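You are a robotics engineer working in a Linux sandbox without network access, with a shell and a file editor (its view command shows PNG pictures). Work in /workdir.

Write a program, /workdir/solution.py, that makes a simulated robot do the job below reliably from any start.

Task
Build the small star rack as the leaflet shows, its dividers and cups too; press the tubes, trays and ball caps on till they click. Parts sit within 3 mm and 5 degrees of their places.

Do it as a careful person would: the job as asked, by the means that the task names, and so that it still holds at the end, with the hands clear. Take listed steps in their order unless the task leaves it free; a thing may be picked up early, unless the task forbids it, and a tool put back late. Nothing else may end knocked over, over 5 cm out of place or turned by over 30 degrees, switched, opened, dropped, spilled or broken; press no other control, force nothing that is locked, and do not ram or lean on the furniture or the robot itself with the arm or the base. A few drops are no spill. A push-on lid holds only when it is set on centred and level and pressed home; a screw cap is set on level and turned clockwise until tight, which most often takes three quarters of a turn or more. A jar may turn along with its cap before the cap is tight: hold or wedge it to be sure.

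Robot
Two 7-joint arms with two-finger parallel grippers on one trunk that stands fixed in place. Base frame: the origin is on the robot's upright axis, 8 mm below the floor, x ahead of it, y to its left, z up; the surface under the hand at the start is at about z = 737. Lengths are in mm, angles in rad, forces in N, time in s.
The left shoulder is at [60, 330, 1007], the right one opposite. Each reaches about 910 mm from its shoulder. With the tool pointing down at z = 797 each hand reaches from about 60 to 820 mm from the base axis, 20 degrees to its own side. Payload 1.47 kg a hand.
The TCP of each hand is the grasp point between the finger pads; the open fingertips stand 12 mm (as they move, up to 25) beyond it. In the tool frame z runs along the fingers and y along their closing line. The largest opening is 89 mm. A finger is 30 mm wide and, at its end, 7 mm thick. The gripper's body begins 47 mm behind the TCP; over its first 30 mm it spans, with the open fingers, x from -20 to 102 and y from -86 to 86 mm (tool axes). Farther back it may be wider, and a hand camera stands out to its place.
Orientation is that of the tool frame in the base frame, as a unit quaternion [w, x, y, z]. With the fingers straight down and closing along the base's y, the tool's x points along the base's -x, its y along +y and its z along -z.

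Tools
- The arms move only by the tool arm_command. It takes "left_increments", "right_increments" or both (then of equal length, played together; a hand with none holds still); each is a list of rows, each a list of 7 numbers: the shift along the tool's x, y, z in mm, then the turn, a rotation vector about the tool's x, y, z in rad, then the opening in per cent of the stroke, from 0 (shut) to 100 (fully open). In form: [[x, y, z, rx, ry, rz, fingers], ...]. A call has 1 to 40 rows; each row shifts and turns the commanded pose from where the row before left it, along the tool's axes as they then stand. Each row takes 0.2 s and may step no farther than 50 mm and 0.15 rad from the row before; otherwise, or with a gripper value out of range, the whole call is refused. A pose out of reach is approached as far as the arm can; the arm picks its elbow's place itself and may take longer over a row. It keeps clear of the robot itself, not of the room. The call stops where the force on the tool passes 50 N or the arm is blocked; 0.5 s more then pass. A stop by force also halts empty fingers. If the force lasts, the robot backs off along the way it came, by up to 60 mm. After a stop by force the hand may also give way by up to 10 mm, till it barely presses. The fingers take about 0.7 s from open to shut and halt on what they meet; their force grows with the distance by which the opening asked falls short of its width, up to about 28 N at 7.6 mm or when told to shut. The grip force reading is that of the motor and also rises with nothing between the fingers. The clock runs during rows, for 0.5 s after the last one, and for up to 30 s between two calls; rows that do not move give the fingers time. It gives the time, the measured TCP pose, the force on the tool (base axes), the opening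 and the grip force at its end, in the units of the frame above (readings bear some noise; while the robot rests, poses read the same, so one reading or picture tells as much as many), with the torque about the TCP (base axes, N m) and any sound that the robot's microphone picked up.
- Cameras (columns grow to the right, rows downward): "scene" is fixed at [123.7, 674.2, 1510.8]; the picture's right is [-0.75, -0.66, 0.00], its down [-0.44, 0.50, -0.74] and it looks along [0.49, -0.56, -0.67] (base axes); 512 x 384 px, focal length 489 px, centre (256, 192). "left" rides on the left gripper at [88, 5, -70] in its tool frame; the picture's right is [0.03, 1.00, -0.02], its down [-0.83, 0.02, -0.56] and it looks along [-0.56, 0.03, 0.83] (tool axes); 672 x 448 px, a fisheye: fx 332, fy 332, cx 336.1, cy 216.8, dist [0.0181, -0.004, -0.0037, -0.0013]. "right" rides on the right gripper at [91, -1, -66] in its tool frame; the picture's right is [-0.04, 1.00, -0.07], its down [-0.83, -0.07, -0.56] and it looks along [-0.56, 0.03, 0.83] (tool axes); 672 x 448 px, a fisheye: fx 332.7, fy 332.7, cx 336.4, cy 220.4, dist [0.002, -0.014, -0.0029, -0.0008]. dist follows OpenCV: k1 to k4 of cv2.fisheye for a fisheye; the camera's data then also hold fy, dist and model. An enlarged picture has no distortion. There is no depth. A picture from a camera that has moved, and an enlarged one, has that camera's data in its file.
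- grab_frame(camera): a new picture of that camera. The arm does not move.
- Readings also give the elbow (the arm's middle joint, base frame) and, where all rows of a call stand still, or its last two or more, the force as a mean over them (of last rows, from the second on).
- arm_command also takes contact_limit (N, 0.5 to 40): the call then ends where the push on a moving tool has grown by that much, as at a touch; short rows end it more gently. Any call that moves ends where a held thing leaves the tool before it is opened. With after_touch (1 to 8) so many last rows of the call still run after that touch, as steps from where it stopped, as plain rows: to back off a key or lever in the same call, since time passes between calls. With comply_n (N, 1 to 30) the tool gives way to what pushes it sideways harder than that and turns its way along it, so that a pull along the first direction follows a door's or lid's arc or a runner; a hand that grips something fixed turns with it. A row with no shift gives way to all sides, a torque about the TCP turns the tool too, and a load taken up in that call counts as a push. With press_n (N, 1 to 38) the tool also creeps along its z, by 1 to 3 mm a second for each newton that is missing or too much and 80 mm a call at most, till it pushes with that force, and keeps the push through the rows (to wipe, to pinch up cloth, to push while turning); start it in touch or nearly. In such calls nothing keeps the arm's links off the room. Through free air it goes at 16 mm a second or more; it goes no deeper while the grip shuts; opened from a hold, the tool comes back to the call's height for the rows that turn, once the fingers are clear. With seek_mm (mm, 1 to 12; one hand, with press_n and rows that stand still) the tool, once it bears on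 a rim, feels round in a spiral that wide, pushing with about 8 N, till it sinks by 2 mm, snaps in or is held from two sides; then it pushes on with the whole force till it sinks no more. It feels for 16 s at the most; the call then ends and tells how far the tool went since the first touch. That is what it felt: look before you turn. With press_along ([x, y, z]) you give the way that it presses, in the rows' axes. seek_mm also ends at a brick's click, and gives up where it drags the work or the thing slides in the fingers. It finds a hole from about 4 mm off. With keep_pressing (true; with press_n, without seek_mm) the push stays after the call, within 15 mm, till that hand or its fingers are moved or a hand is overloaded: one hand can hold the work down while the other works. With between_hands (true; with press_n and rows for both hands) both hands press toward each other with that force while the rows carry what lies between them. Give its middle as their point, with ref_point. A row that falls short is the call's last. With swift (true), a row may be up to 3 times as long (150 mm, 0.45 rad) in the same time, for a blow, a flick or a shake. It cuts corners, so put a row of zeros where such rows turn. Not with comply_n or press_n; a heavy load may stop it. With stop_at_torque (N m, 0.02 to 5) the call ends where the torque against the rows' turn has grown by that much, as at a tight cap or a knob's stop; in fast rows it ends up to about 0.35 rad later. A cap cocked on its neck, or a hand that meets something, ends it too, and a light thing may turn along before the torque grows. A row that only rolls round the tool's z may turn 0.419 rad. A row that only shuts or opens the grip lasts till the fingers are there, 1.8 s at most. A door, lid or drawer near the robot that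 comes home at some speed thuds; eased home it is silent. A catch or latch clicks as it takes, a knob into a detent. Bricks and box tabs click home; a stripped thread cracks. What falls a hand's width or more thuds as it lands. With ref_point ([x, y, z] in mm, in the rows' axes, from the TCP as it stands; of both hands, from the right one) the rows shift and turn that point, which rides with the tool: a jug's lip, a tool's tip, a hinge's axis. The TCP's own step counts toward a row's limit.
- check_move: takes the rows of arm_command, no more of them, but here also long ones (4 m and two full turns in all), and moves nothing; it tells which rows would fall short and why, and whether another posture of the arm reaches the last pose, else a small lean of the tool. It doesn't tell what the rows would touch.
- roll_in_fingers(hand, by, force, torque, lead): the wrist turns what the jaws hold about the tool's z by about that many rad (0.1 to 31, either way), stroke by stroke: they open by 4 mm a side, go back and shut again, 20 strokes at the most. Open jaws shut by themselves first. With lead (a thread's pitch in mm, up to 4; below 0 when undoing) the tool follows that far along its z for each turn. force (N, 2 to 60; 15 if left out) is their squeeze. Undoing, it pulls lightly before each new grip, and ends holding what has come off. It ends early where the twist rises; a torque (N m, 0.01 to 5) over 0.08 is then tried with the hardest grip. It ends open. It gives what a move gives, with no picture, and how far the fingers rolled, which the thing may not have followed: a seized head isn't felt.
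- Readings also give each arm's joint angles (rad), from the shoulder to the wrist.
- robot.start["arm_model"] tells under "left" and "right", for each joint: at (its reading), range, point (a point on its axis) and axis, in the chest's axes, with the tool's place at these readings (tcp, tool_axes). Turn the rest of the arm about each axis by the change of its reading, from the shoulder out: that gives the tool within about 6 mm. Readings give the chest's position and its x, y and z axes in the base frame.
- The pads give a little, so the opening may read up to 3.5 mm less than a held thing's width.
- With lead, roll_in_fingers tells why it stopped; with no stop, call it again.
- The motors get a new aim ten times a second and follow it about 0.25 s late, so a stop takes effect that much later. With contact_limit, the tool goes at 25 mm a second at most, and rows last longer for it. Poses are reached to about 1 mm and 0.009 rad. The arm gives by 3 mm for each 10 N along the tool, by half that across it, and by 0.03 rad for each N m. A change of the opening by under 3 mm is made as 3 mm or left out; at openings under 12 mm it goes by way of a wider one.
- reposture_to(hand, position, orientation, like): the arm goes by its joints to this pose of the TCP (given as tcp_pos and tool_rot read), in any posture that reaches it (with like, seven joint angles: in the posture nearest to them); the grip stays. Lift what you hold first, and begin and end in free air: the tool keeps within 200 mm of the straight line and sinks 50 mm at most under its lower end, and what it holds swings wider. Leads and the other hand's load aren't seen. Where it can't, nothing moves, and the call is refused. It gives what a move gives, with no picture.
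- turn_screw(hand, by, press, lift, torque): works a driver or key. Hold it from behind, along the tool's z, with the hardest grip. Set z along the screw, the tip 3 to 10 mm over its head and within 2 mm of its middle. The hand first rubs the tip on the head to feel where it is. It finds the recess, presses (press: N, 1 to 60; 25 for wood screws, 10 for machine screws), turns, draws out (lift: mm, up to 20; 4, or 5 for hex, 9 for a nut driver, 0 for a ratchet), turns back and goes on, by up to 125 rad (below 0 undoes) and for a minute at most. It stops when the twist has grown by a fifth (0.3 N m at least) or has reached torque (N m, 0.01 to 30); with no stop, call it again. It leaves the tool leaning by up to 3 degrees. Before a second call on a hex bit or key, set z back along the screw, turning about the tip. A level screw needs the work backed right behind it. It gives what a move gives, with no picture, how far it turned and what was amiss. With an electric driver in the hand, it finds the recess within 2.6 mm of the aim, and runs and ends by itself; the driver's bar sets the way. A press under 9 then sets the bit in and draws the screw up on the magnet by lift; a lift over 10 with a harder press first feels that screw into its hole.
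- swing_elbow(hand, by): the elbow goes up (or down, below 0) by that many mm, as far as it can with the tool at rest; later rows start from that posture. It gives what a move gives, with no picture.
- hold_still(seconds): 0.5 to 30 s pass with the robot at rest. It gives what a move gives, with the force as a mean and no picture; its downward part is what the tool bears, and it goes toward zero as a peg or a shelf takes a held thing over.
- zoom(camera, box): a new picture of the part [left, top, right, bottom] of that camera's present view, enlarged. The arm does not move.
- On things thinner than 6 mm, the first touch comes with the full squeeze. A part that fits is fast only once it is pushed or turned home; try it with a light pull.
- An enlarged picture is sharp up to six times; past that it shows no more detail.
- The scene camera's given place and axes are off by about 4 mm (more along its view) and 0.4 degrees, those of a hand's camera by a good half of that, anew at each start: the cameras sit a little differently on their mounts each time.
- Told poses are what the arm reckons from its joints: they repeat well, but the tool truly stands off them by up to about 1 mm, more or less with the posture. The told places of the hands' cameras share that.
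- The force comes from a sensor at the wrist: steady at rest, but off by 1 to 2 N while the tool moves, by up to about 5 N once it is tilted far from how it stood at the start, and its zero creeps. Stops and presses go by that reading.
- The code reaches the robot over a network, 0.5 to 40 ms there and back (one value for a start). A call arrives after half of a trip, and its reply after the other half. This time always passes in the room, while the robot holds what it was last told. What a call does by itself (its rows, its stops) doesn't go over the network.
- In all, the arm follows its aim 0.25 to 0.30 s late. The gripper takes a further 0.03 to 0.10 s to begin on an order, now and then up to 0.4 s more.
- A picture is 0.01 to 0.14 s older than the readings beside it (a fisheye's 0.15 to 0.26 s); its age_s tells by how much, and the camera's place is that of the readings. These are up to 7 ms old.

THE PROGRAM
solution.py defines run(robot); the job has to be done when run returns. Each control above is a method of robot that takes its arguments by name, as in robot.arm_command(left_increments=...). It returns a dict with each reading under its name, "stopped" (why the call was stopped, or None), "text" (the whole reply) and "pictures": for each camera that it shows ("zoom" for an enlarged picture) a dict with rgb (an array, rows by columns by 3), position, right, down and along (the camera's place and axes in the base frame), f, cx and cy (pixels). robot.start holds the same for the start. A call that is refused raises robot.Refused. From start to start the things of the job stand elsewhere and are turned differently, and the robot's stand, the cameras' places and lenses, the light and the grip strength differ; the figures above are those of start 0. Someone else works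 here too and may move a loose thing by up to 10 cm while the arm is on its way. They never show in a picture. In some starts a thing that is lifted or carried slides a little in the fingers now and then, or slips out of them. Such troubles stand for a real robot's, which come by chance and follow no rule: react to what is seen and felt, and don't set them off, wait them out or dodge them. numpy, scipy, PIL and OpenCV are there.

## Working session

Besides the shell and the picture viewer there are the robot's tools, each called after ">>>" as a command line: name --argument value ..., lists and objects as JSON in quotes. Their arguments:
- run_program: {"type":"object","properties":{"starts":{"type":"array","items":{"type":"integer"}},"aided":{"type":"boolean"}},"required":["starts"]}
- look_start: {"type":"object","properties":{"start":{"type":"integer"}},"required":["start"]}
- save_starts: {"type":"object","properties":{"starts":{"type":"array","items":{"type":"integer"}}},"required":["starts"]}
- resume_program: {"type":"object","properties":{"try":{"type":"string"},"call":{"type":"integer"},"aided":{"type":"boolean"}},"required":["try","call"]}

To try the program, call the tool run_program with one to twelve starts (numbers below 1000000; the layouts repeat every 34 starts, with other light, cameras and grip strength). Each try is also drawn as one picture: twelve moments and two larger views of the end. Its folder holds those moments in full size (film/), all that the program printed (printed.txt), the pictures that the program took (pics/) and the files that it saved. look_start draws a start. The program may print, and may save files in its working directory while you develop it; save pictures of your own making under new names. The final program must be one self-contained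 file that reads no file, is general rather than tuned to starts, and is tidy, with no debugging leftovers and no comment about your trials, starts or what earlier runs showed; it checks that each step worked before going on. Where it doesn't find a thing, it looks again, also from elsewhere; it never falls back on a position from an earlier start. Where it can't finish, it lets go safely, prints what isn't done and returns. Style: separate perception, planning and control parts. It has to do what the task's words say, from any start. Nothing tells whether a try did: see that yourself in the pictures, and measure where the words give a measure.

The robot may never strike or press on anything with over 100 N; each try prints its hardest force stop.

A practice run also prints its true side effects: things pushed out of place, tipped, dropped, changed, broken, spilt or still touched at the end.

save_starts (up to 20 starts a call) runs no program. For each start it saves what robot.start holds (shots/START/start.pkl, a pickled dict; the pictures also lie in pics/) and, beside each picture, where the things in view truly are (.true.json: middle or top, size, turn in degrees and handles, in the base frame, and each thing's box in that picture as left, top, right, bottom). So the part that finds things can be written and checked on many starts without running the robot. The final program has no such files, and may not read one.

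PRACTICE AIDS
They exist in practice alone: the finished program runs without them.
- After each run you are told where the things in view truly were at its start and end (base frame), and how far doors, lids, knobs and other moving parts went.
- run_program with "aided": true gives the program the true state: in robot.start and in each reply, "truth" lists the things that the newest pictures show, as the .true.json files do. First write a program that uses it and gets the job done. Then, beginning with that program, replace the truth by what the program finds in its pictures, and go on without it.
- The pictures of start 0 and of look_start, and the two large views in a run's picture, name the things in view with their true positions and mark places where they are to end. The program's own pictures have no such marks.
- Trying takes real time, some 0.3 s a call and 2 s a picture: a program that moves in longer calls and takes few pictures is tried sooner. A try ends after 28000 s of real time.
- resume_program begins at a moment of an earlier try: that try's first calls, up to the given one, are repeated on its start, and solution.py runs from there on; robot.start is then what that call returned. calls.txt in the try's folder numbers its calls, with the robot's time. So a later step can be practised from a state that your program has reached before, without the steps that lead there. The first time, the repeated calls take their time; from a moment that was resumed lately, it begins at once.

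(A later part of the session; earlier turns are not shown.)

```bash
cd /workdir && wc -l src/* && ls dev tmp | head -100
```

```text
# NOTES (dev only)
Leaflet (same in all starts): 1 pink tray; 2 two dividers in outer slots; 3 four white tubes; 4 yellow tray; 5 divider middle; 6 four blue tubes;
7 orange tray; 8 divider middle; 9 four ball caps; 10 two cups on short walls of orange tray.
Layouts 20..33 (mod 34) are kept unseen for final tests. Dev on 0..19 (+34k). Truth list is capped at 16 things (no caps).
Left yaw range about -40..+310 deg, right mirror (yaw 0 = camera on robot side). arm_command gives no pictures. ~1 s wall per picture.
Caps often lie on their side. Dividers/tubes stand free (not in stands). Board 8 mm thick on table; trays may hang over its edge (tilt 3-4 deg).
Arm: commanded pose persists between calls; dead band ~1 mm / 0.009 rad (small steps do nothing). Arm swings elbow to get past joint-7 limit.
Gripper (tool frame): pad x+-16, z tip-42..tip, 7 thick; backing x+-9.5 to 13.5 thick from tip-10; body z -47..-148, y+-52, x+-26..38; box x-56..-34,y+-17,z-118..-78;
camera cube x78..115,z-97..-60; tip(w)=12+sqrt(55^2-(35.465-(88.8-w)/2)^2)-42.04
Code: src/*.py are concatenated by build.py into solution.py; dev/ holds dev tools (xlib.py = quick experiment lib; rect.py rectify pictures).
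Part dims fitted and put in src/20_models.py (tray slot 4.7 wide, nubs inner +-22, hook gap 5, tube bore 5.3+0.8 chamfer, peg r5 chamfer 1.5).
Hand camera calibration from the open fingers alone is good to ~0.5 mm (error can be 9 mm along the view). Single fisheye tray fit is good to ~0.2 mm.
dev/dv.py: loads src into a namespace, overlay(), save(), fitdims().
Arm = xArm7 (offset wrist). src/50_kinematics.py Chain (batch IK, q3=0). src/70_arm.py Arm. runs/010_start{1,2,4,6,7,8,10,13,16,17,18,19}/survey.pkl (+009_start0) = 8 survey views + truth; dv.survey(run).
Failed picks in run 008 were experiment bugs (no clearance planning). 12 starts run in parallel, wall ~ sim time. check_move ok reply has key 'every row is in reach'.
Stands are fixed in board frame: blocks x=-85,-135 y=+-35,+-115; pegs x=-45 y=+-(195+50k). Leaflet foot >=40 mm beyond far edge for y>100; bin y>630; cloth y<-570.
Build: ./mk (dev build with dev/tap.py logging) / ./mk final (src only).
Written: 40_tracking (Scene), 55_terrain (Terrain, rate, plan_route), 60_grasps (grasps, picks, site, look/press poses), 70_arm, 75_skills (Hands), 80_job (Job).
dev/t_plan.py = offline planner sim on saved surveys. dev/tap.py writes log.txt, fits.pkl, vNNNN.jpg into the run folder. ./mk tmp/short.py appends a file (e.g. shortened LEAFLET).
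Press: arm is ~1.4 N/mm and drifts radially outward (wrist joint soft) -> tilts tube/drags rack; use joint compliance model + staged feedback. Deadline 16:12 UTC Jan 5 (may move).
dev/ed.py: sub(filenum,a,b), put(filenum,defname,newtext). ./mkres RUN START CALL [extra.py] builds a resume program from saved job state (call numbers of '== STEP' lines).
   245 src/10_geometry.py
   205 src/20_models.py
   240 src/30_fitting.py
   224 src/35_finding.py
   126 src/38_tumbled.py
   198 src/40_tracking.py
   106 src/50_kinematics.py
   187 src/55_terrain.py
   487 src/60_grasps.py
   168 src/70_arm.py
   421 src/75_skills.py
   200 src/80_job.py
  2807 total
dev:
dims2.py
dims3.py
dims4.py
dims5.py
dims6.py
dims7.py
dims_tray.py
dv.py
ed.py
fv.py
mock.py
plan_plot.py
rect.py
t_aim.py
t_arm.py
t_arm2.py
t_ball.py
t_board.py
t_board2.py
t_cal.py
t_cap.py
t_cap2.py
t_caps.py
t_col.py
t_comp.py
t_cue.py
t_find.py
t_kin.py
t_ortho.py
t_ortho2.py
t_plan.py
t_plan2.py
t_q3.py
t_reach.py
t_show.py
t_slip.py
t_white.py
tap.py
x1.py
x2.py
x3.py
xlib.py
xlib2.py

tmp:
a.png
a.txt
aim.pkl
armlook.py
b.png
b.txt
c.png
col.pkl
d.py
e.py
fing.pkl
founda.pkl
foundb.pkl
foundc.pkl
he0_left.pkl
ins.py
layouts.png
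o1
o2
res.py
short.py
sol_012.py
src_016
src_019
src_025
src_031
t.py
v.py
x.py
x0.py
```

```bash
cd /workdir && cat src/60_grasps.py
```

```text
# ======================================================================================
# PLANNING: grasps, places to put things, and poses to press and to look from
# ======================================================================================

class Grasp:
    """A pinch of a part: the tool's pose in the part's frame, the width between the pads, and where on them it sits."""

    def __init__(self, tool, width, pad, cost=0.0):
        self.tool, self.width, self.pad, self.cost = tool, width, pad, cost
        self.opening = width + (11.0 if width < 6 else 9.0)

    @property
    def by_the_tips(self):
        """Whether the part is so flat that the fingertips have to rest on the floor beside it."""
        return fingertip(self.width) - self.pad[2] < 3

    def fits(self, opening):
        """Whether shut fingers that stand this far apart may hold the part in this way."""
        return max(self.width - 4.6, 0.35 * self.width) < opening < self.width + 2.6


def pinch(point, width, yaw, tilt, pad=(0, 10), cost=0.0, twist=0):
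    """The grasp of a point of a part by a point of the pads (along x, and back from the tips); angles in degrees.

    With yaw 0 the fingers close along the part's y; a positive tilt about that line raises the camera."""
    axes = turn(Z * yaw * DEG) @ DOWN @ turn(Y * tilt * DEG) @ turn(Z * twist * DEG)
    pad = np.array((pad[0], 0, fingertip(width) - pad[1]))
    return Grasp(pose(point - axes @ pad, axes), width, pad, cost)


def nose(axes, opening):
    """The middle of the fingertips' lowest rounding, 4 mm in radius, in the frame of a tool with some axes."""
    return np.array((-11.9 * np.sign(round(axes[2, 0], 3)), 0, fingertip(opening) - 4))


def lean_cost(tilt):
    return 0.35 * (tilt / 30) ** 2


# A round part that lies is taken with a corner of the pads, by a tool that leans as far as it will over the seat.
GRASPS = {
    "tray": [pinch((88, 0, RIM - 12), 3, yaw, tilt, (0, 12), lean_cost(tilt)) for yaw in (90, -90) for tilt in range(-30, 31, 10)],
    "divider": [pinch((0, y, 30), 3.1, 90, tilt, (0, depth), cost + lean_cost(tilt))
                for y, depth, cost in ((0, 15, 0), (0, 9, 0.6), (-30, 18, 2.5), (30, 18, 2.5)) for tilt in range(-45, 31, 15)],
    "tube": [pinch(Z * 58, 16, 0, tilt, (0, 11), lean_cost(tilt)) for tilt in range(-30, 31, 15)]
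    + [pinch(Z * 50, 16, 0, tilt, (-10, 5.6), 1.5) for tilt in (-35, -45, -55)]
    + [pinch(Z * 35, 16, 0, -90, (0, 6.5), 1.5)],
    "cap": [pinch(BALL, 21, 0, tilt, (0, depth), lean_cost(tilt)) for tilt, depth in ((-25, 11.5), (-12, 13), (0, 15), (20, 12))]
    + [pinch(BALL, 21, 0, tilt, (0, 9), 0.8 + lean_cost(tilt)) for tilt in (-36, -25, -12, 0, 20, 34)]
    + [pinch(BALL, 21, 0, tilt, (-8.5, 6.8), 0.8 + lean_cost(tilt + 42)) for tilt in (-26, -34, -42, -50, -58, -70, -110)]
    + [pinch(BALL, 21, 0, 56, (8.5, 6.8), 2.0)]
    + [pinch(BALL, 21, 0, tilt, (0, depth), cost) for tilt in (-83, 83) for depth, cost in ((8, 1.2), (3.8, 6.0))]
    + [pinch(Z * 14, 28, 0, -90, (x, 7.5), 3.0, twist) for x in (-7, 0, 7) for twist in (90, -90)],
    "cup": [pinch((18.1, 0, 34), 1.8, yaw, tilt, (0, 13), lean_cost(tilt)) for yaw in (90, -90) for tilt in range(-20, 21, 10)]
    + [pinch((3, 0, 30), 56, yaw, tilt, cost=1.2 + lean_cost(tilt)) for yaw in (0, 180) for tilt in (-45, -30, -15, 0, 20, 45)],
}


APPROACH = 35.0


def across_cap(angle):
    """The line from a cap's ball to the rim of its sleeve along which pads meet it at an angle (degrees)."""
    closing = turn(X * -angle * DEG) @ Y
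    ends = np.array([BALL - BALL_RADIUS * closing, SLEEVE_RADIUS * Y * (angle < 90)])
    return ends.mean(0), closing, (ends[1] - ends[0]) @ closing


# Where a part that lies awkwardly may be pinched to move it: a point, the closing line and the width.
SHOULDER = 30
ROUGH_LINES = {
    "tray": [((88, y, 38), X, 3) for y in (-34, 0, 34)] + [((x, 60, 38), Y, 3) for x in (-62, -20, 20, 62)],
    "divider": [((0, 42, 15), Z, SHOULDER), ((0, 0, 21.5), Z, DIVIDER_HEIGHT), ((0, 0, 33), X, 3.1), ((0, 46, 17), X, 3.1)],
    "tube": [((0, 0, z), Y, 16) for z in (10, 22, 35)] + [((0, 0, 35), Z, TUBE_LENGTH)],
    "cap": [(BALL, Y, 21)] + [across_cap(angle) for angle in (30, 50, 70, 90)],
    "cup": [((x, 0, z), Y, 56) for x in (-7, 7) for z in (13, 32)] + [((0, y, 13), X, 38) for y in (-14, 14)]
    + [((-3.6, y, 36), X, 45.3) for y in (-12, 12)] + [((0, y, 22.75), Z, 45.5) for y in (-20, 20)],
}


@functools.lru_cache(maxsize=None)
def rough_grasps(kind):
    """Pinches along a kind's rough lines from all sides from which both pads touch the part, and nothing else does."""
    grasps, shape = [], SHAPES[kind]
    for point, closing, width in ROUGH_LINES[kind]:
        tip, fingers = fingertip(width), finger_shape(width + 2).skin(3.0)
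        pads = [grid(steps(12, 2), [side * width / 2], tip - np.arange(2, 36, 2)) for side in (-1, 1)]
        places = [(0, 11, 3.0), (0, 6.5, 3.5), (-9, 6, 4.5), (9, 6, 4.5)]
        for way, angle, (x, depth, cost) in itertools.product((1, -1), range(0, 360, 15), places):
            axes, pad = swing(Y, way * closing) @ turn(Y * angle * DEG), np.array((x, 0, tip - depth))
            tool = pose(point - axes @ pad, axes)
            if shape.distance(apply(tool, fingers)).min() > 0 and all(shape.distance(apply(tool, face)).min() < 0.7 for face in pads):
                grasps.append(Grasp(tool, width, pad, cost))
    return grasps


def squared_up(kind, at):
    """A round part's pose turned about its own axis so that its y is level, or along the base's y if it stands."""
    if kind not in ROUND:
        return at
    level = np.cross(Z, at[:3, 2]) if tilt_of(at) > 0.1 else np.cross(at[:3, 2], X)
    return at @ level_pose(0, 0, 0, math.atan2(-level @ at[:3, 0], level @ at[:3, 1]))


def rate_grasps(arms, terrain, kind, poses, grasps=None):
    """The cost and the best tool pose of each grasp of a part at some poses: arms by poses by grasps."""
    grasps = grasps or GRASPS[kind]
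    poses = np.array([squared_up(kind, at) for at in poses])
    tools = poses[:, None, None] @ SYMMETRIES[kind] @ np.array([grasp.tool for grasp in grasps])[:, None]
    costs, openings = np.empty((len(arms), *tools.shape[:3])), np.array([grasp.opening for grasp in grasps])
    for (k, arm), opening in itertools.product(enumerate(arms), set(openings)):
        chosen = tools[:, openings == opening]
        costs[k][:, openings == opening] = rate(arm, terrain, chosen.reshape(-1, 4, 4), opening, APPROACH).reshape(chosen.shape[:3])
    best = np.take_along_axis(tools[None], costs.argmin(-1)[..., None, None, None], 3)[:, :, :, 0]
    return costs.min(-1) + [grasp.cost / 2 for grasp in grasps], best


def edge_grasps(terrain, at):
    """Pinches of a fallen divider by its edges, with fingertips that close on the level and reach as low as they can."""
    grasps, across = [], at[:3, 2] * (1, 1, 0)
    for y, way, lean in itertools.product(np.r_[steps(8, 8), 37:66:7, -65:-36:7], (1, -1), range(-60, 61, 15)):
        span = SHOULDER if abs(y) > 20 else DIVIDER_HEIGHT
        axes = turn(Z * math.atan2(-way * across[0], way * across[1])) @ DOWN @ turn(Y * lean * DEG)
        middle, width = apply(at, (0, y, span / 2)), span * length(across)
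        tool = pose(middle + 4 * Z, axes) @ pose(-nose(axes, width))
        depth = min(-terrain.rise(apply(tool, finger_points(round(width + 9))), 2) - 0.8, 7)
        if depth > span / 2 * abs(at[2, 2]) - 0.3 and abs(at[2, 0]) > 0.7:
            tool = shifted(tool, -Z * depth)
            cost = 4 + abs(abs(y) - 45) / 20 + 2 * lean_cost(lean) + 6 * max(np.sign(y) * at[:3, 1] @ axes[:, 2], 0)
            grasps.append(Grasp(inverse(at) @ tool, width, apply(inverse(tool), middle), cost))
    return grasps


def open_grasps(arms, terrain, part):
    """All grasps, rough ones too, that are open for a part as it lies."""
    grasps = GRASPS[part.kind] + rough_grasps(part.kind) + (edge_grasps(terrain, part.at) if part.kind == "divider" else [])
    costs = rate_grasps(arms, terrain, part.kind, [part.at], grasps)[0].min((0, 1))
    return [grasp for grasp, cost in zip(grasps, costs) if cost < HARDEST - 1]


def find_blocker(arms, scene, part):
    """A small loose part that has to go for a hand to get at another one, or None."""
    near = [other for other in scene.loose if other is not part and other.kind in (*ROUND, "cup") and length(other.middle - part.middle) < 170]
    near.sort(key=lambda other: length(other.middle - part.middle))
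    for count, other in enumerate(near[:4], 1):
        if open_grasps(arms, Terrain(scene.board, [kept for kept in scene.others(part) if kept not in near[:count]]), part):
            return other
    return None


class Load:
    """A part in a hand; held is its pose in the tool frame, origin where it was taken from."""

    def __init__(self, part, grasp, held, origin):
        self.part, self.grasp, self.held, self.origin = part, grasp, held, origin

    def lodge(self, opening):
        """Takes a cap that has slid back off the pads to stand at the fingertips, as it will come out there."""
        self.held = pose(Z * (fingertip(opening) + 2), DOWN)

    def as_grasp(self):
        return Grasp(inverse(self.held), self.grasp.width, self.grasp.pad)


class Pick:
    """How to take a part so that the same hand can bring it to a goal."""

    def __init__(self, arm, grasp, tool, cost):
        self.arm, self.grasp, self.tool, self.cost = arm, grasp, tool, cost


HARDEST = 16.0


def plan_pick(arms, terrain, part, goal, grasps):
    """The best Pick with one of some grasps, or None; the terrain is without the part, and there may be no goal."""
    if not grasps:
        return None
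    costs, tools = rate_grasps(arms, terrain, part.kind, [part.at] + [goal] * (goal is not None), grasps)
    totals = costs.sum(1) + [[0.0 if arm.busy else 0.3] for arm in arms]
    k, g = np.unravel_index(totals.argmin(), totals.shape)
    return Pick(arms[k], grasps[g], tools[k, 0, g], totals[k, g]) if totals[k, g] < HARDEST else None


def plan_put(arm, terrain, goal):
    """The tool pose that brings an arm's load to a goal, or nearly down to it, or None."""
    load = arm.load
    for short in (0, 3, 7):
        costs, tools = rate_grasps([arm], terrain, load.part.kind, [shifted(goal, Z * short)], [load.as_grasp()])
        if costs.min() < 2 * HARDEST:
            return shifted(tools[0, 0, 0], -Z * short)
    return None


def transfer_costs(arms, scene, parts, goals):
    """The cost of bringing each of some like parts to each goal with one hand."""
    ends = rate_grasps(arms, Terrain(scene.board, scene.built), parts[0].kind, goals)[0]
    starts = [rate_grasps(arms, Terrain(scene.board, scene.others(part)), part.kind, [part.at])[0] for part in parts]
    return np.array([(start + ends).min((0, 2)) for start in starts])


def choose_pair(arms, scene, parts, goals, laters):
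    """Which part to bring to which goal next, as two indices; the rest should stay easy too, also in later terrains."""
    costs = np.minimum(transfer_costs(arms, scene, parts, goals), HARDEST)
    for later in laters:
        reach = rate_grasps(arms, later, parts[0].kind, [part.at for part in parts])[0].min((0, 2))
        costs -= 0.7 * np.minimum(reach, HARDEST)[:, None]
    return min(zip(*linear_sum_assignment(costs)), key=lambda pair: costs[pair])


FOOTPRINT = {"tray": 116, "divider": 60, "tube": 36, "cap": 16, "cup": 38}


def edge_risk(board, points):
    """By how many mm points are so near to the table's front edge that a round part might roll off from there."""
    return np.maximum(25 - apply(inverse(board), points)[..., 0], 0)


def plan_retreat(arm, terrain, board):
    """Where a hand can bring a round load, low as it is, to be away from the table's edge; None if it is best to stay."""
    moves = grid(np.arange(0, 260, 30), steps(270, 30), [0])
    tools = np.array([shifted(arm.aim, move) for move in moves])
    costs = edge_risk(board, tools[:, :3, 3]) + 0.15 * length(moves) + 30 * moves.any(1)
    body = hand_shape(arm.opening, arm.mount).skin(16.0)
    hemmed = (terrain.rise(apply_each(tools, body), 24) > -24) | (np.abs(apply(inverse(board), tools[:, :3, 3])[:, 1]) > BOARD_HALF[1])
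    costs += np.where(moves.any(1), 8 * rate(arm, terrain, tools, arm.opening) + 300 * hemmed, 0)
    return tools[costs.argmin()] if moves[costs.argmin()].any() else None


def free_spots(terrain, board, kind, count=7):
    """Roomy spots on the bare board, well apart, those between the two arms first."""
    radius = FOOTPRINT[kind]
    spots = apply(board, grid(*[steps(half - radius - 8, 10) for half in BOARD_HALF], [0]))
    spots = spots[terrain.heights(spots, radius + 12) < terrain.top + 1]
    crowding = sum(terrain.heights(spots, radius + margin) > terrain.top + height for margin, height in ((32, 1), (56, 20), (96, 100)))
    chosen = []
    exposure = 2 * (kind in ROUND) * edge_risk(board, spots)
    for spot in spots[np.argsort(length(spots[:, :2] - (400, 0)) + 90 * crowding + exposure)]:
        if len(chosen) < count and all(length(spot - other) > 70 for other in chosen):
            chosen.append(spot)
    return chosen


def resting_poses(kind, spot):
    """Ways to put a part down at a spot."""
    return [level_pose(*spot, yaw) @ rest for rest, period in RESTS[kind]
            for yaw in np.arange(0, max(360 if kind == "cup" else period, 1), 30) * DEG]


def plan_stopover(arms, now, later, board, kind, first_leg, goal, also=()):
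    """Where to put a part down so that it can be taken from there to a goal, or None.

    now and later are the terrains of the two legs; first_leg rates resting poses; also holds more such poses."""
    both = Terrain(board, [])
    both.fine = np.maximum(now.fine, later.fine)
    rests = [rest for spot in free_spots(both, board, kind) for rest in resting_poses(kind, spot)] + list(also)
    if not rests:
        return None
    costs = rate_grasps(arms, later, kind, [goal] + rests)[0]
    second = (costs[:, :1] + costs[:, 1:]).min((0, 2))
    totals = first_leg(rests) + np.minimum(second, HARDEST + 4) + [0.5 * (tilt_of(rest) > 0.5) for rest in rests]
    return rests[totals.argmin()] if np.isfinite(totals.min()) else None


def plan_relay(arms, scene, part, goal, later=None):
    """Where to put a loose part down first, as it can't go to its goal from where it is, or later won't be able to."""
    kind, now = part.kind, Terrain(scene.board, scene.others(part))
    grasps = open_grasps(arms, now, part)
    if not grasps:
        return None
    starts = rate_grasps(arms, now, kind, [part.at], grasps)[0]
    in_the_open = resting_poses(kind, scene.board[:3, 3])[::3]
    ends = rate_grasps(arms, Terrain(scene.board, []), kind, in_the_open, grasps)[0]
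    best = np.argsort(starts.min((0, 1)) + ends.min((0, 1)))[:30 if kind in ROUND else 150]

    def first_leg(rests):
        totals = (starts[..., best] + rate_grasps(arms, now, kind, rests, [grasps[k] for k in best])[0]).min((0, 2))
        return np.where(totals < HARDEST, totals, np.inf)

    return plan_stopover(arms, now, later or now, scene.board, kind, first_leg, goal)


def plan_unload(arms, arm, scene, goal):
    """Where an arm can put its load down for another try; if need be so that it tips over as it is let go."""
    now, load = Terrain(scene.board, scene.parts), arm.load
    kind = load.part.kind

    def first_leg(rests):
        return rate_grasps([arm], now, kind, rests, [load.as_grasp()])[0][0, :, 0]

    rest = plan_stopover(arms, now, now, scene.board, kind, first_leg, goal, [load.origin] * bool(tilt_of(load.origin) < 0.1))
    if rest is None:
        lowest = max(apply(load.held, HULLS[kind])[:, 2].max(), fingertip(arm.opening) + 1)
        rests = [pose(spot + Z * lowest) @ spin @ pose(axes=DOWN) @ load.held for spot in free_spots(now, scene.board, kind) for spin in spins(6)]
        if rests and np.isfinite((costs := first_leg(rests)).min()):
            rest = rests[costs.argmin()]
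    return rest


def stays_in_reach(arms, part, goal, later):
    """Whether a part can still be taken, for a goal or a stopover, when the terrain has become a later one."""
    costs = rate_grasps(arms, later, part.kind, [part.at, goal])[0]
    return costs.sum(1).min() < HARDEST / 2 or (part.kind in ROUND and costs[:, 0].min() < 2.5)


def outside_rack(sites, points, beyond=(8, 8)):
    """How far the nearest of some points is from the outline of a rack at each site."""
    local = (points[None, :, :2] - sites[:, None, :2, 3]) @ sites[:, :2, :2]
    return length(np.maximum(np.abs(local) - POSTS[0] - beyond, 0)).min(1)


def rate_sites(arms, board, sites):
    """A cost for the rack at each site: it has to stand flat on the board, and should be in easy reach to the top."""
    feet = apply_each(sites, np.c_[POSTS, np.zeros(4)])
    stretch = np.min([length(feet[..., :2] - arm.chain.shoulder[:2]) for arm in arms], 0)
    cost = np.sum((np.maximum(stretch - 570, 0) / 70) ** 2, 1)
    cost[(np.abs(apply(inverse(board), feet)[..., :2]) > BOARD_HALF - 9).any((1, 2))] = np.inf
    cost[outside_rack(sites, apply(board, STANDS.skin(8.0))) < 2] = np.inf
    return cost


def choose_site(arms, scene, base):
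    """The base tray's place: between the arms, and with room round it. It may stay where it is."""
    board = scene.board
    places = grid(steps(105, 7.5), steps(200, 20), [0], np.arange(0, 180, 15) * DEG)
    sites = np.array([base.at] + [board @ level_pose(*place) for place in places])
    cost = rate_sites(arms, board, sites) + 1.5 * sites[:, 0, 0] ** 2 + (sites[:, 1, 3] / 80) ** 2 + 1.5 * (np.arange(len(sites)) > 0)
    dividers = []
    for part in scene.others(base):
        open_ = np.flatnonzero(np.isfinite(cost))
        gap = outside_rack(sites[open_], apply(part.at, HULLS[part.kind][::1 + len(HULLS[part.kind]) // 300]))
        cost[open_] += np.where(gap < 8, {"cap": 2.0, "cup": 8.0, "tube": 8.0, "divider": 30.0, "tray": np.inf}[part.kind], 0)
        cost[open_] += np.clip(1 - gap / {"cap": 110, "cup": 90, "tube": 50, "tray": 30, "divider": 25}[part.kind], 0, 1)
        if part.kind == "divider":
            dividers.append(outside_rack(sites, part.middle[None]))
    for gap in np.sort(dividers, 0)[2:]:
        cost += 3 * np.clip(1 - gap / 85, 0, 1)
    if not np.isfinite(cost.min()):
        raise Trouble("there is no room for the rack on the board")
    return sites[cost.argmin()]


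def many_tools(leans, spin_count):
    """Axes of tools that lean by some angles (degrees) toward eight sides, with so many spins each."""
    ways = [turn(Z * side * math.pi / 4) @ turn(Y * lean * DEG) @ -Z for lean in leans for side in range(8 if lean else 1)]
    return np.array([pose(axes=tool_axes(way, 2 * math.pi * k / spin_count)) for way in ways for k in range(spin_count)])


def touching_tools(tilts):
    """Poses, with some tilts (degrees) toward all sides, at which the shut fingertips touch the origin from above."""
    leans = [DOWN @ turn(Y * tilt * DEG) for tilt in tilts]
    return np.array([spin @ pose(4 * Z, axes) @ pose(-nose(axes, 0)) for spin in spins(24) for axes in leans])


MEETING_TOOLS, STAND_OFF = many_tools((30, 45, 60, 75), 12), 70.0
SHOVING_OPENING, RUN_UP = 50, 10.0
LOOKING_TOOLS = many_tools((0, 13, 26, 40, 55), 12)
PRESSING_TOOLS, DRAGGING_TOOLS = touching_tools((0, -12, -22, -32, 15, 28)), touching_tools((0, -15, -30, 15, 30, 45, 58))


def rate_in_air(arm, terrain, tools):
    """A cost for holding a hand at each pose in mid-air, and for coming there along the fingers."""
    cost = np.where(tools[:, 2, 2] > 0.05, np.inf, 0)
    cost[terrain.rise_in_transit(apply_each(tools, hand_shape(SHOULDER, arm.mount).skin(25.0)), 48) > 0] = np.inf
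    for failed in arm.failures:
        cost += 4 * (np.sum(tools[:, :3, :3] * failed[:3, :3], (1, 2)) > 2.85)
    for back in (0, STAND_OFF):
        open_ = np.flatnonzero(np.isfinite(cost))
        if len(open_):
            strain, links, _ = arm.chain.strain(tools[open_] @ pose(-Z * back))
            cost[open_] += np.where(terrain.rise(links, ARM_RADIUS + 28) + ARM_RADIUS + 28 > 0, np.inf, strain / 2)
    return cost


def plan_hand_over(giver, taker, terrain, goal):
    """The giver's pose, and the Pick by which the other hand takes its load for a goal; each comes from its own side."""
    load, side = giver.load, np.sign(giver.chain.shoulder[1])
    kind, hand = load.part.kind, hand_shape(load.grasp.opening, giver.mount)
    tools = MEETING_TOOLS[side * MEETING_TOOLS[:, 1, 2] < -0.3]
    spots = grid((380, 470, 560), (-170, 0, 170), terrain.top + np.array((170, 280, 390)))
    tools = np.concatenate([shifted(tools, spot) for spot in spots])
    costs = rate_in_air(giver, terrain, tools) + (tools[:, 2, 3] - terrain.top) / 200
    tools, costs = tools[np.argsort(costs)[:500]], np.sort(costs)[:500]
    best = (None, Pick(taker, None, None, np.inf))
    for grasp, end in zip(GRASPS[kind], rate_grasps([taker], terrain, kind, [goal])[0][0, 0]):
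        fingers, body = hand_points(taker, round(grasp.opening))
        for offset in load.held @ SYMMETRIES[kind] @ grasp.tool:
            room = hand.distance(apply(offset, body)).min()
            if end < HARDEST and room > 15 and hand.distance(apply(offset, fingers)).min() > 3:
                apart = side * ((tools @ offset)[:, 1, 2] - tools[:, 1, 2])
                totals = costs + end + rate_in_air(taker, terrain, tools @ offset) + 60 / room + 5 * (1.5 - apart)
                k = totals.argmin()
                if totals[k] < best[1].cost:
                    best = (tools[k], Pick(taker, grasp, tools[k] @ offset, totals[k]))
    if best[0] is None:
        raise Trouble(f"the {load.part} can't be handed over")
    return best


def best_tool(arms, terrain, tools, costs, opening, lift=0.0):
    """The arm and the tool pose with the least cost, counting the given costs of the poses (arms by poses)."""
    totals = np.array([costs[k] + rate(arm, terrain, tools[k], opening, lift) + 0.4 * (not arm.busy) for k, arm in enumerate(arms)])
    k, n = np.unravel_index(totals.argmin(), totals.shape)
    if totals[k, n] > 2 * HARDEST:
        raise Trouble("no arm can get there")
    return arms[k], tools[k][n]


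def plan_press(arms, terrain, spot):
    """The arm, and the pose at which its shut fingertips just touch a spot from above."""
    tools = shifted(PRESSING_TOOLS, spot)
    slant = tools[:, 2, 0]
    costs = (np.abs(slant) > 0.01) * 0.6 + (slant / 0.35) ** 2
    arm, tool = best_tool(arms, terrain, [shifted(tools, 5 * Z)] * len(arms), [costs] * len(arms), 0, 20)
    return arm, shifted(tool, -5 * Z)


def plan_drag(arms, scene, part):
    """The arm, the pose at which its shut fingertips touch a part's top, and a move that gives the part more room; or None."""
    terrain, alone = Terrain(scene.board, scene.others(part)), Terrain(scene.board, [part])
    hull = apply(part.at, HULLS[part.kind])
    hull -= 3 * unit((hull - part.middle) * (1, 1, 0))
    moves = np.arange(0, 45 if part.kind in ROUND else 170, 8)[:, None] * spins(24)[:, None, :3, 0]
    free = terrain.rise(hull + moves[:, :, None], 1) < max(terrain.rise(hull, 1), 0) + 1.5
    free &= on_bare_table(apply(inverse(scene.board), part.middle + moves) - 60 * X * (moves[..., :1] < 0))
    room = sum(terrain.heights(part.middle + moves, reach) < part.middle[2] + height for reach in range(20, 125, 8) for height in (22, 55))
    gain = np.where(np.minimum.accumulate(free, 1), room - room[0, 0] - length(moves) / 60, 0)
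    spots = np.array([apply(part.at, PROBES[part.kind].mean(0) + y * Y) for y in (0, 22, -22, 44, -44)])
    spots[:, 2] = alone.heights(spots, 6)
    spots = spots[spots[:, 2] > terrain.heights(spots, 1) + 1]
    if not len(spots):
        return None
    tools = np.concatenate([shifted(DRAGGING_TOOLS, spot) for spot in spots])
    costs = 3 * tools[:, 2, 0] ** 2 + np.repeat(length(spots - part.middle) / 25, len(DRAGGING_TOOLS))
    for move in moves[gain > 0.5][np.argsort(-gain[gain > 0.5])][:18:3]:
        totals = [costs + np.max([rate(arm, terrain, shifted(tools, share * move), 0, 20) for share in (0, 0.5, 1)], 0) for arm in arms]
        k, n = np.unravel_index(np.argmin(totals), np.shape(totals))
        if totals[k][n] < HARDEST:
            return arms[k], tools[n], move
    return None


def plan_shove(arms, scene, part):
    """The arm, a pose just short of the base tray's wall, and a push that slides the rack away from a part; or None."""
    around, behind = Terrain(scene.board, scene.parts), Terrain(scene.board, scene.loose)
    best_gain, best = 1.0, None
    for side, wall in zip(spins(4), np.tile(POSTS[0] + 1.5, 2)):
        frame = level_pose(*scene.rack[:3, 3], yaw_of(scene.rack)) @ side
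        tools = [pose(axes=spin @ DOWN @ turn(Y * tilt * DEG)) for spin in spins(2)[:, :3, :3] for tilt in range(-60, 61, 6)]
        noses = [max(apply(tool, finger_points(SHOVING_OPENING)), key=lambda point: point[0]) * (1, 0, 1) for tool in tools]
        tools = frame @ [shifted(tool, (-wall - RUN_UP, 0, 38) - nose_) for tool, nose_ in zip(tools, noses) if tool[0, 2] > 0.3]
        for skew in (0, 10, -10):
            moves = np.outer(np.arange(0, 200, 10), turn(Z * skew * DEG) @ frame[:3, 0])
            sites = np.array([shifted(scene.rack, move) for move in moves])
            cost = rate_sites(arms, scene.board, sites)
            for other in scene.loose:
                gap = outside_rack(sites, apply(other.at, HULLS[other.kind]) if other is not part else part.middle[None])
                cost[gap < min(gap[0] - 3, 6)] = np.inf
            room = np.minimum(outside_rack(sites, part.middle[None]), 110)
            gain = (room - room[0]) / 10 - 0.3 * np.maximum.accumulate(np.r_[0, 0, 0, cost[3:]]) - length(moves) / 100 - abs(skew) / 10
            move = moves[gain.argmax()]
            for arm in arms * bool(gain.max() > best_gain):
                costs = np.max([rate(arm, behind if share else around, shifted(tools, share * move), SHOVING_OPENING, 70)
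                                for share in np.linspace(0, 1, 5)], 0)
                if gain.max() - 0.3 * costs.min() > best_gain and costs.min() < HARDEST:
                    best_gain, best = gain.max() - 0.3 * costs.min(), (arm, tools[costs.argmin()], move)
    return best


def plan_look(arms, terrain, target, distance, way=-Z, spin=None):
    """The arm and the pose from which its camera sees a target from a distance, as nearly along a way as can be."""
    tools, costs = [], []
    for arm in arms:
        sights = LOOKING_TOOLS[:, :3, :3] @ arm.mount[:3, :3] @ unit((0, -0.14, 1))
        cost = (np.arccos(np.clip(sights @ unit(way), -1, 1)) / 0.25) ** 2
        if spin is not None:
            cost += np.array([wrap(spin_of(tool) - spin) / 0.7 for tool in LOOKING_TOOLS]) ** 2
        near = np.argsort(cost)[:90]
        tools.append(shifted(LOOKING_TOOLS[near], target - distance * sights[near] - LOOKING_TOOLS[near, :3, :3] @ arm.mount[:3, 3]))
        body = hand_shape(STROKE, arm.mount).skin(16.0)
        if arm.load:
            body = np.vstack([body, apply(arm.load.held, HULLS[arm.load.part.kind])])
        blocked = terrain.rise_in_transit(apply_each(tools[-1], body), 12) > 0
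        costs.append(np.where(blocked, np.inf, cost[near] + 5.0 * bool(arm.load)))
    return best_tool(arms, terrain, tools, costs, STROKE)
```

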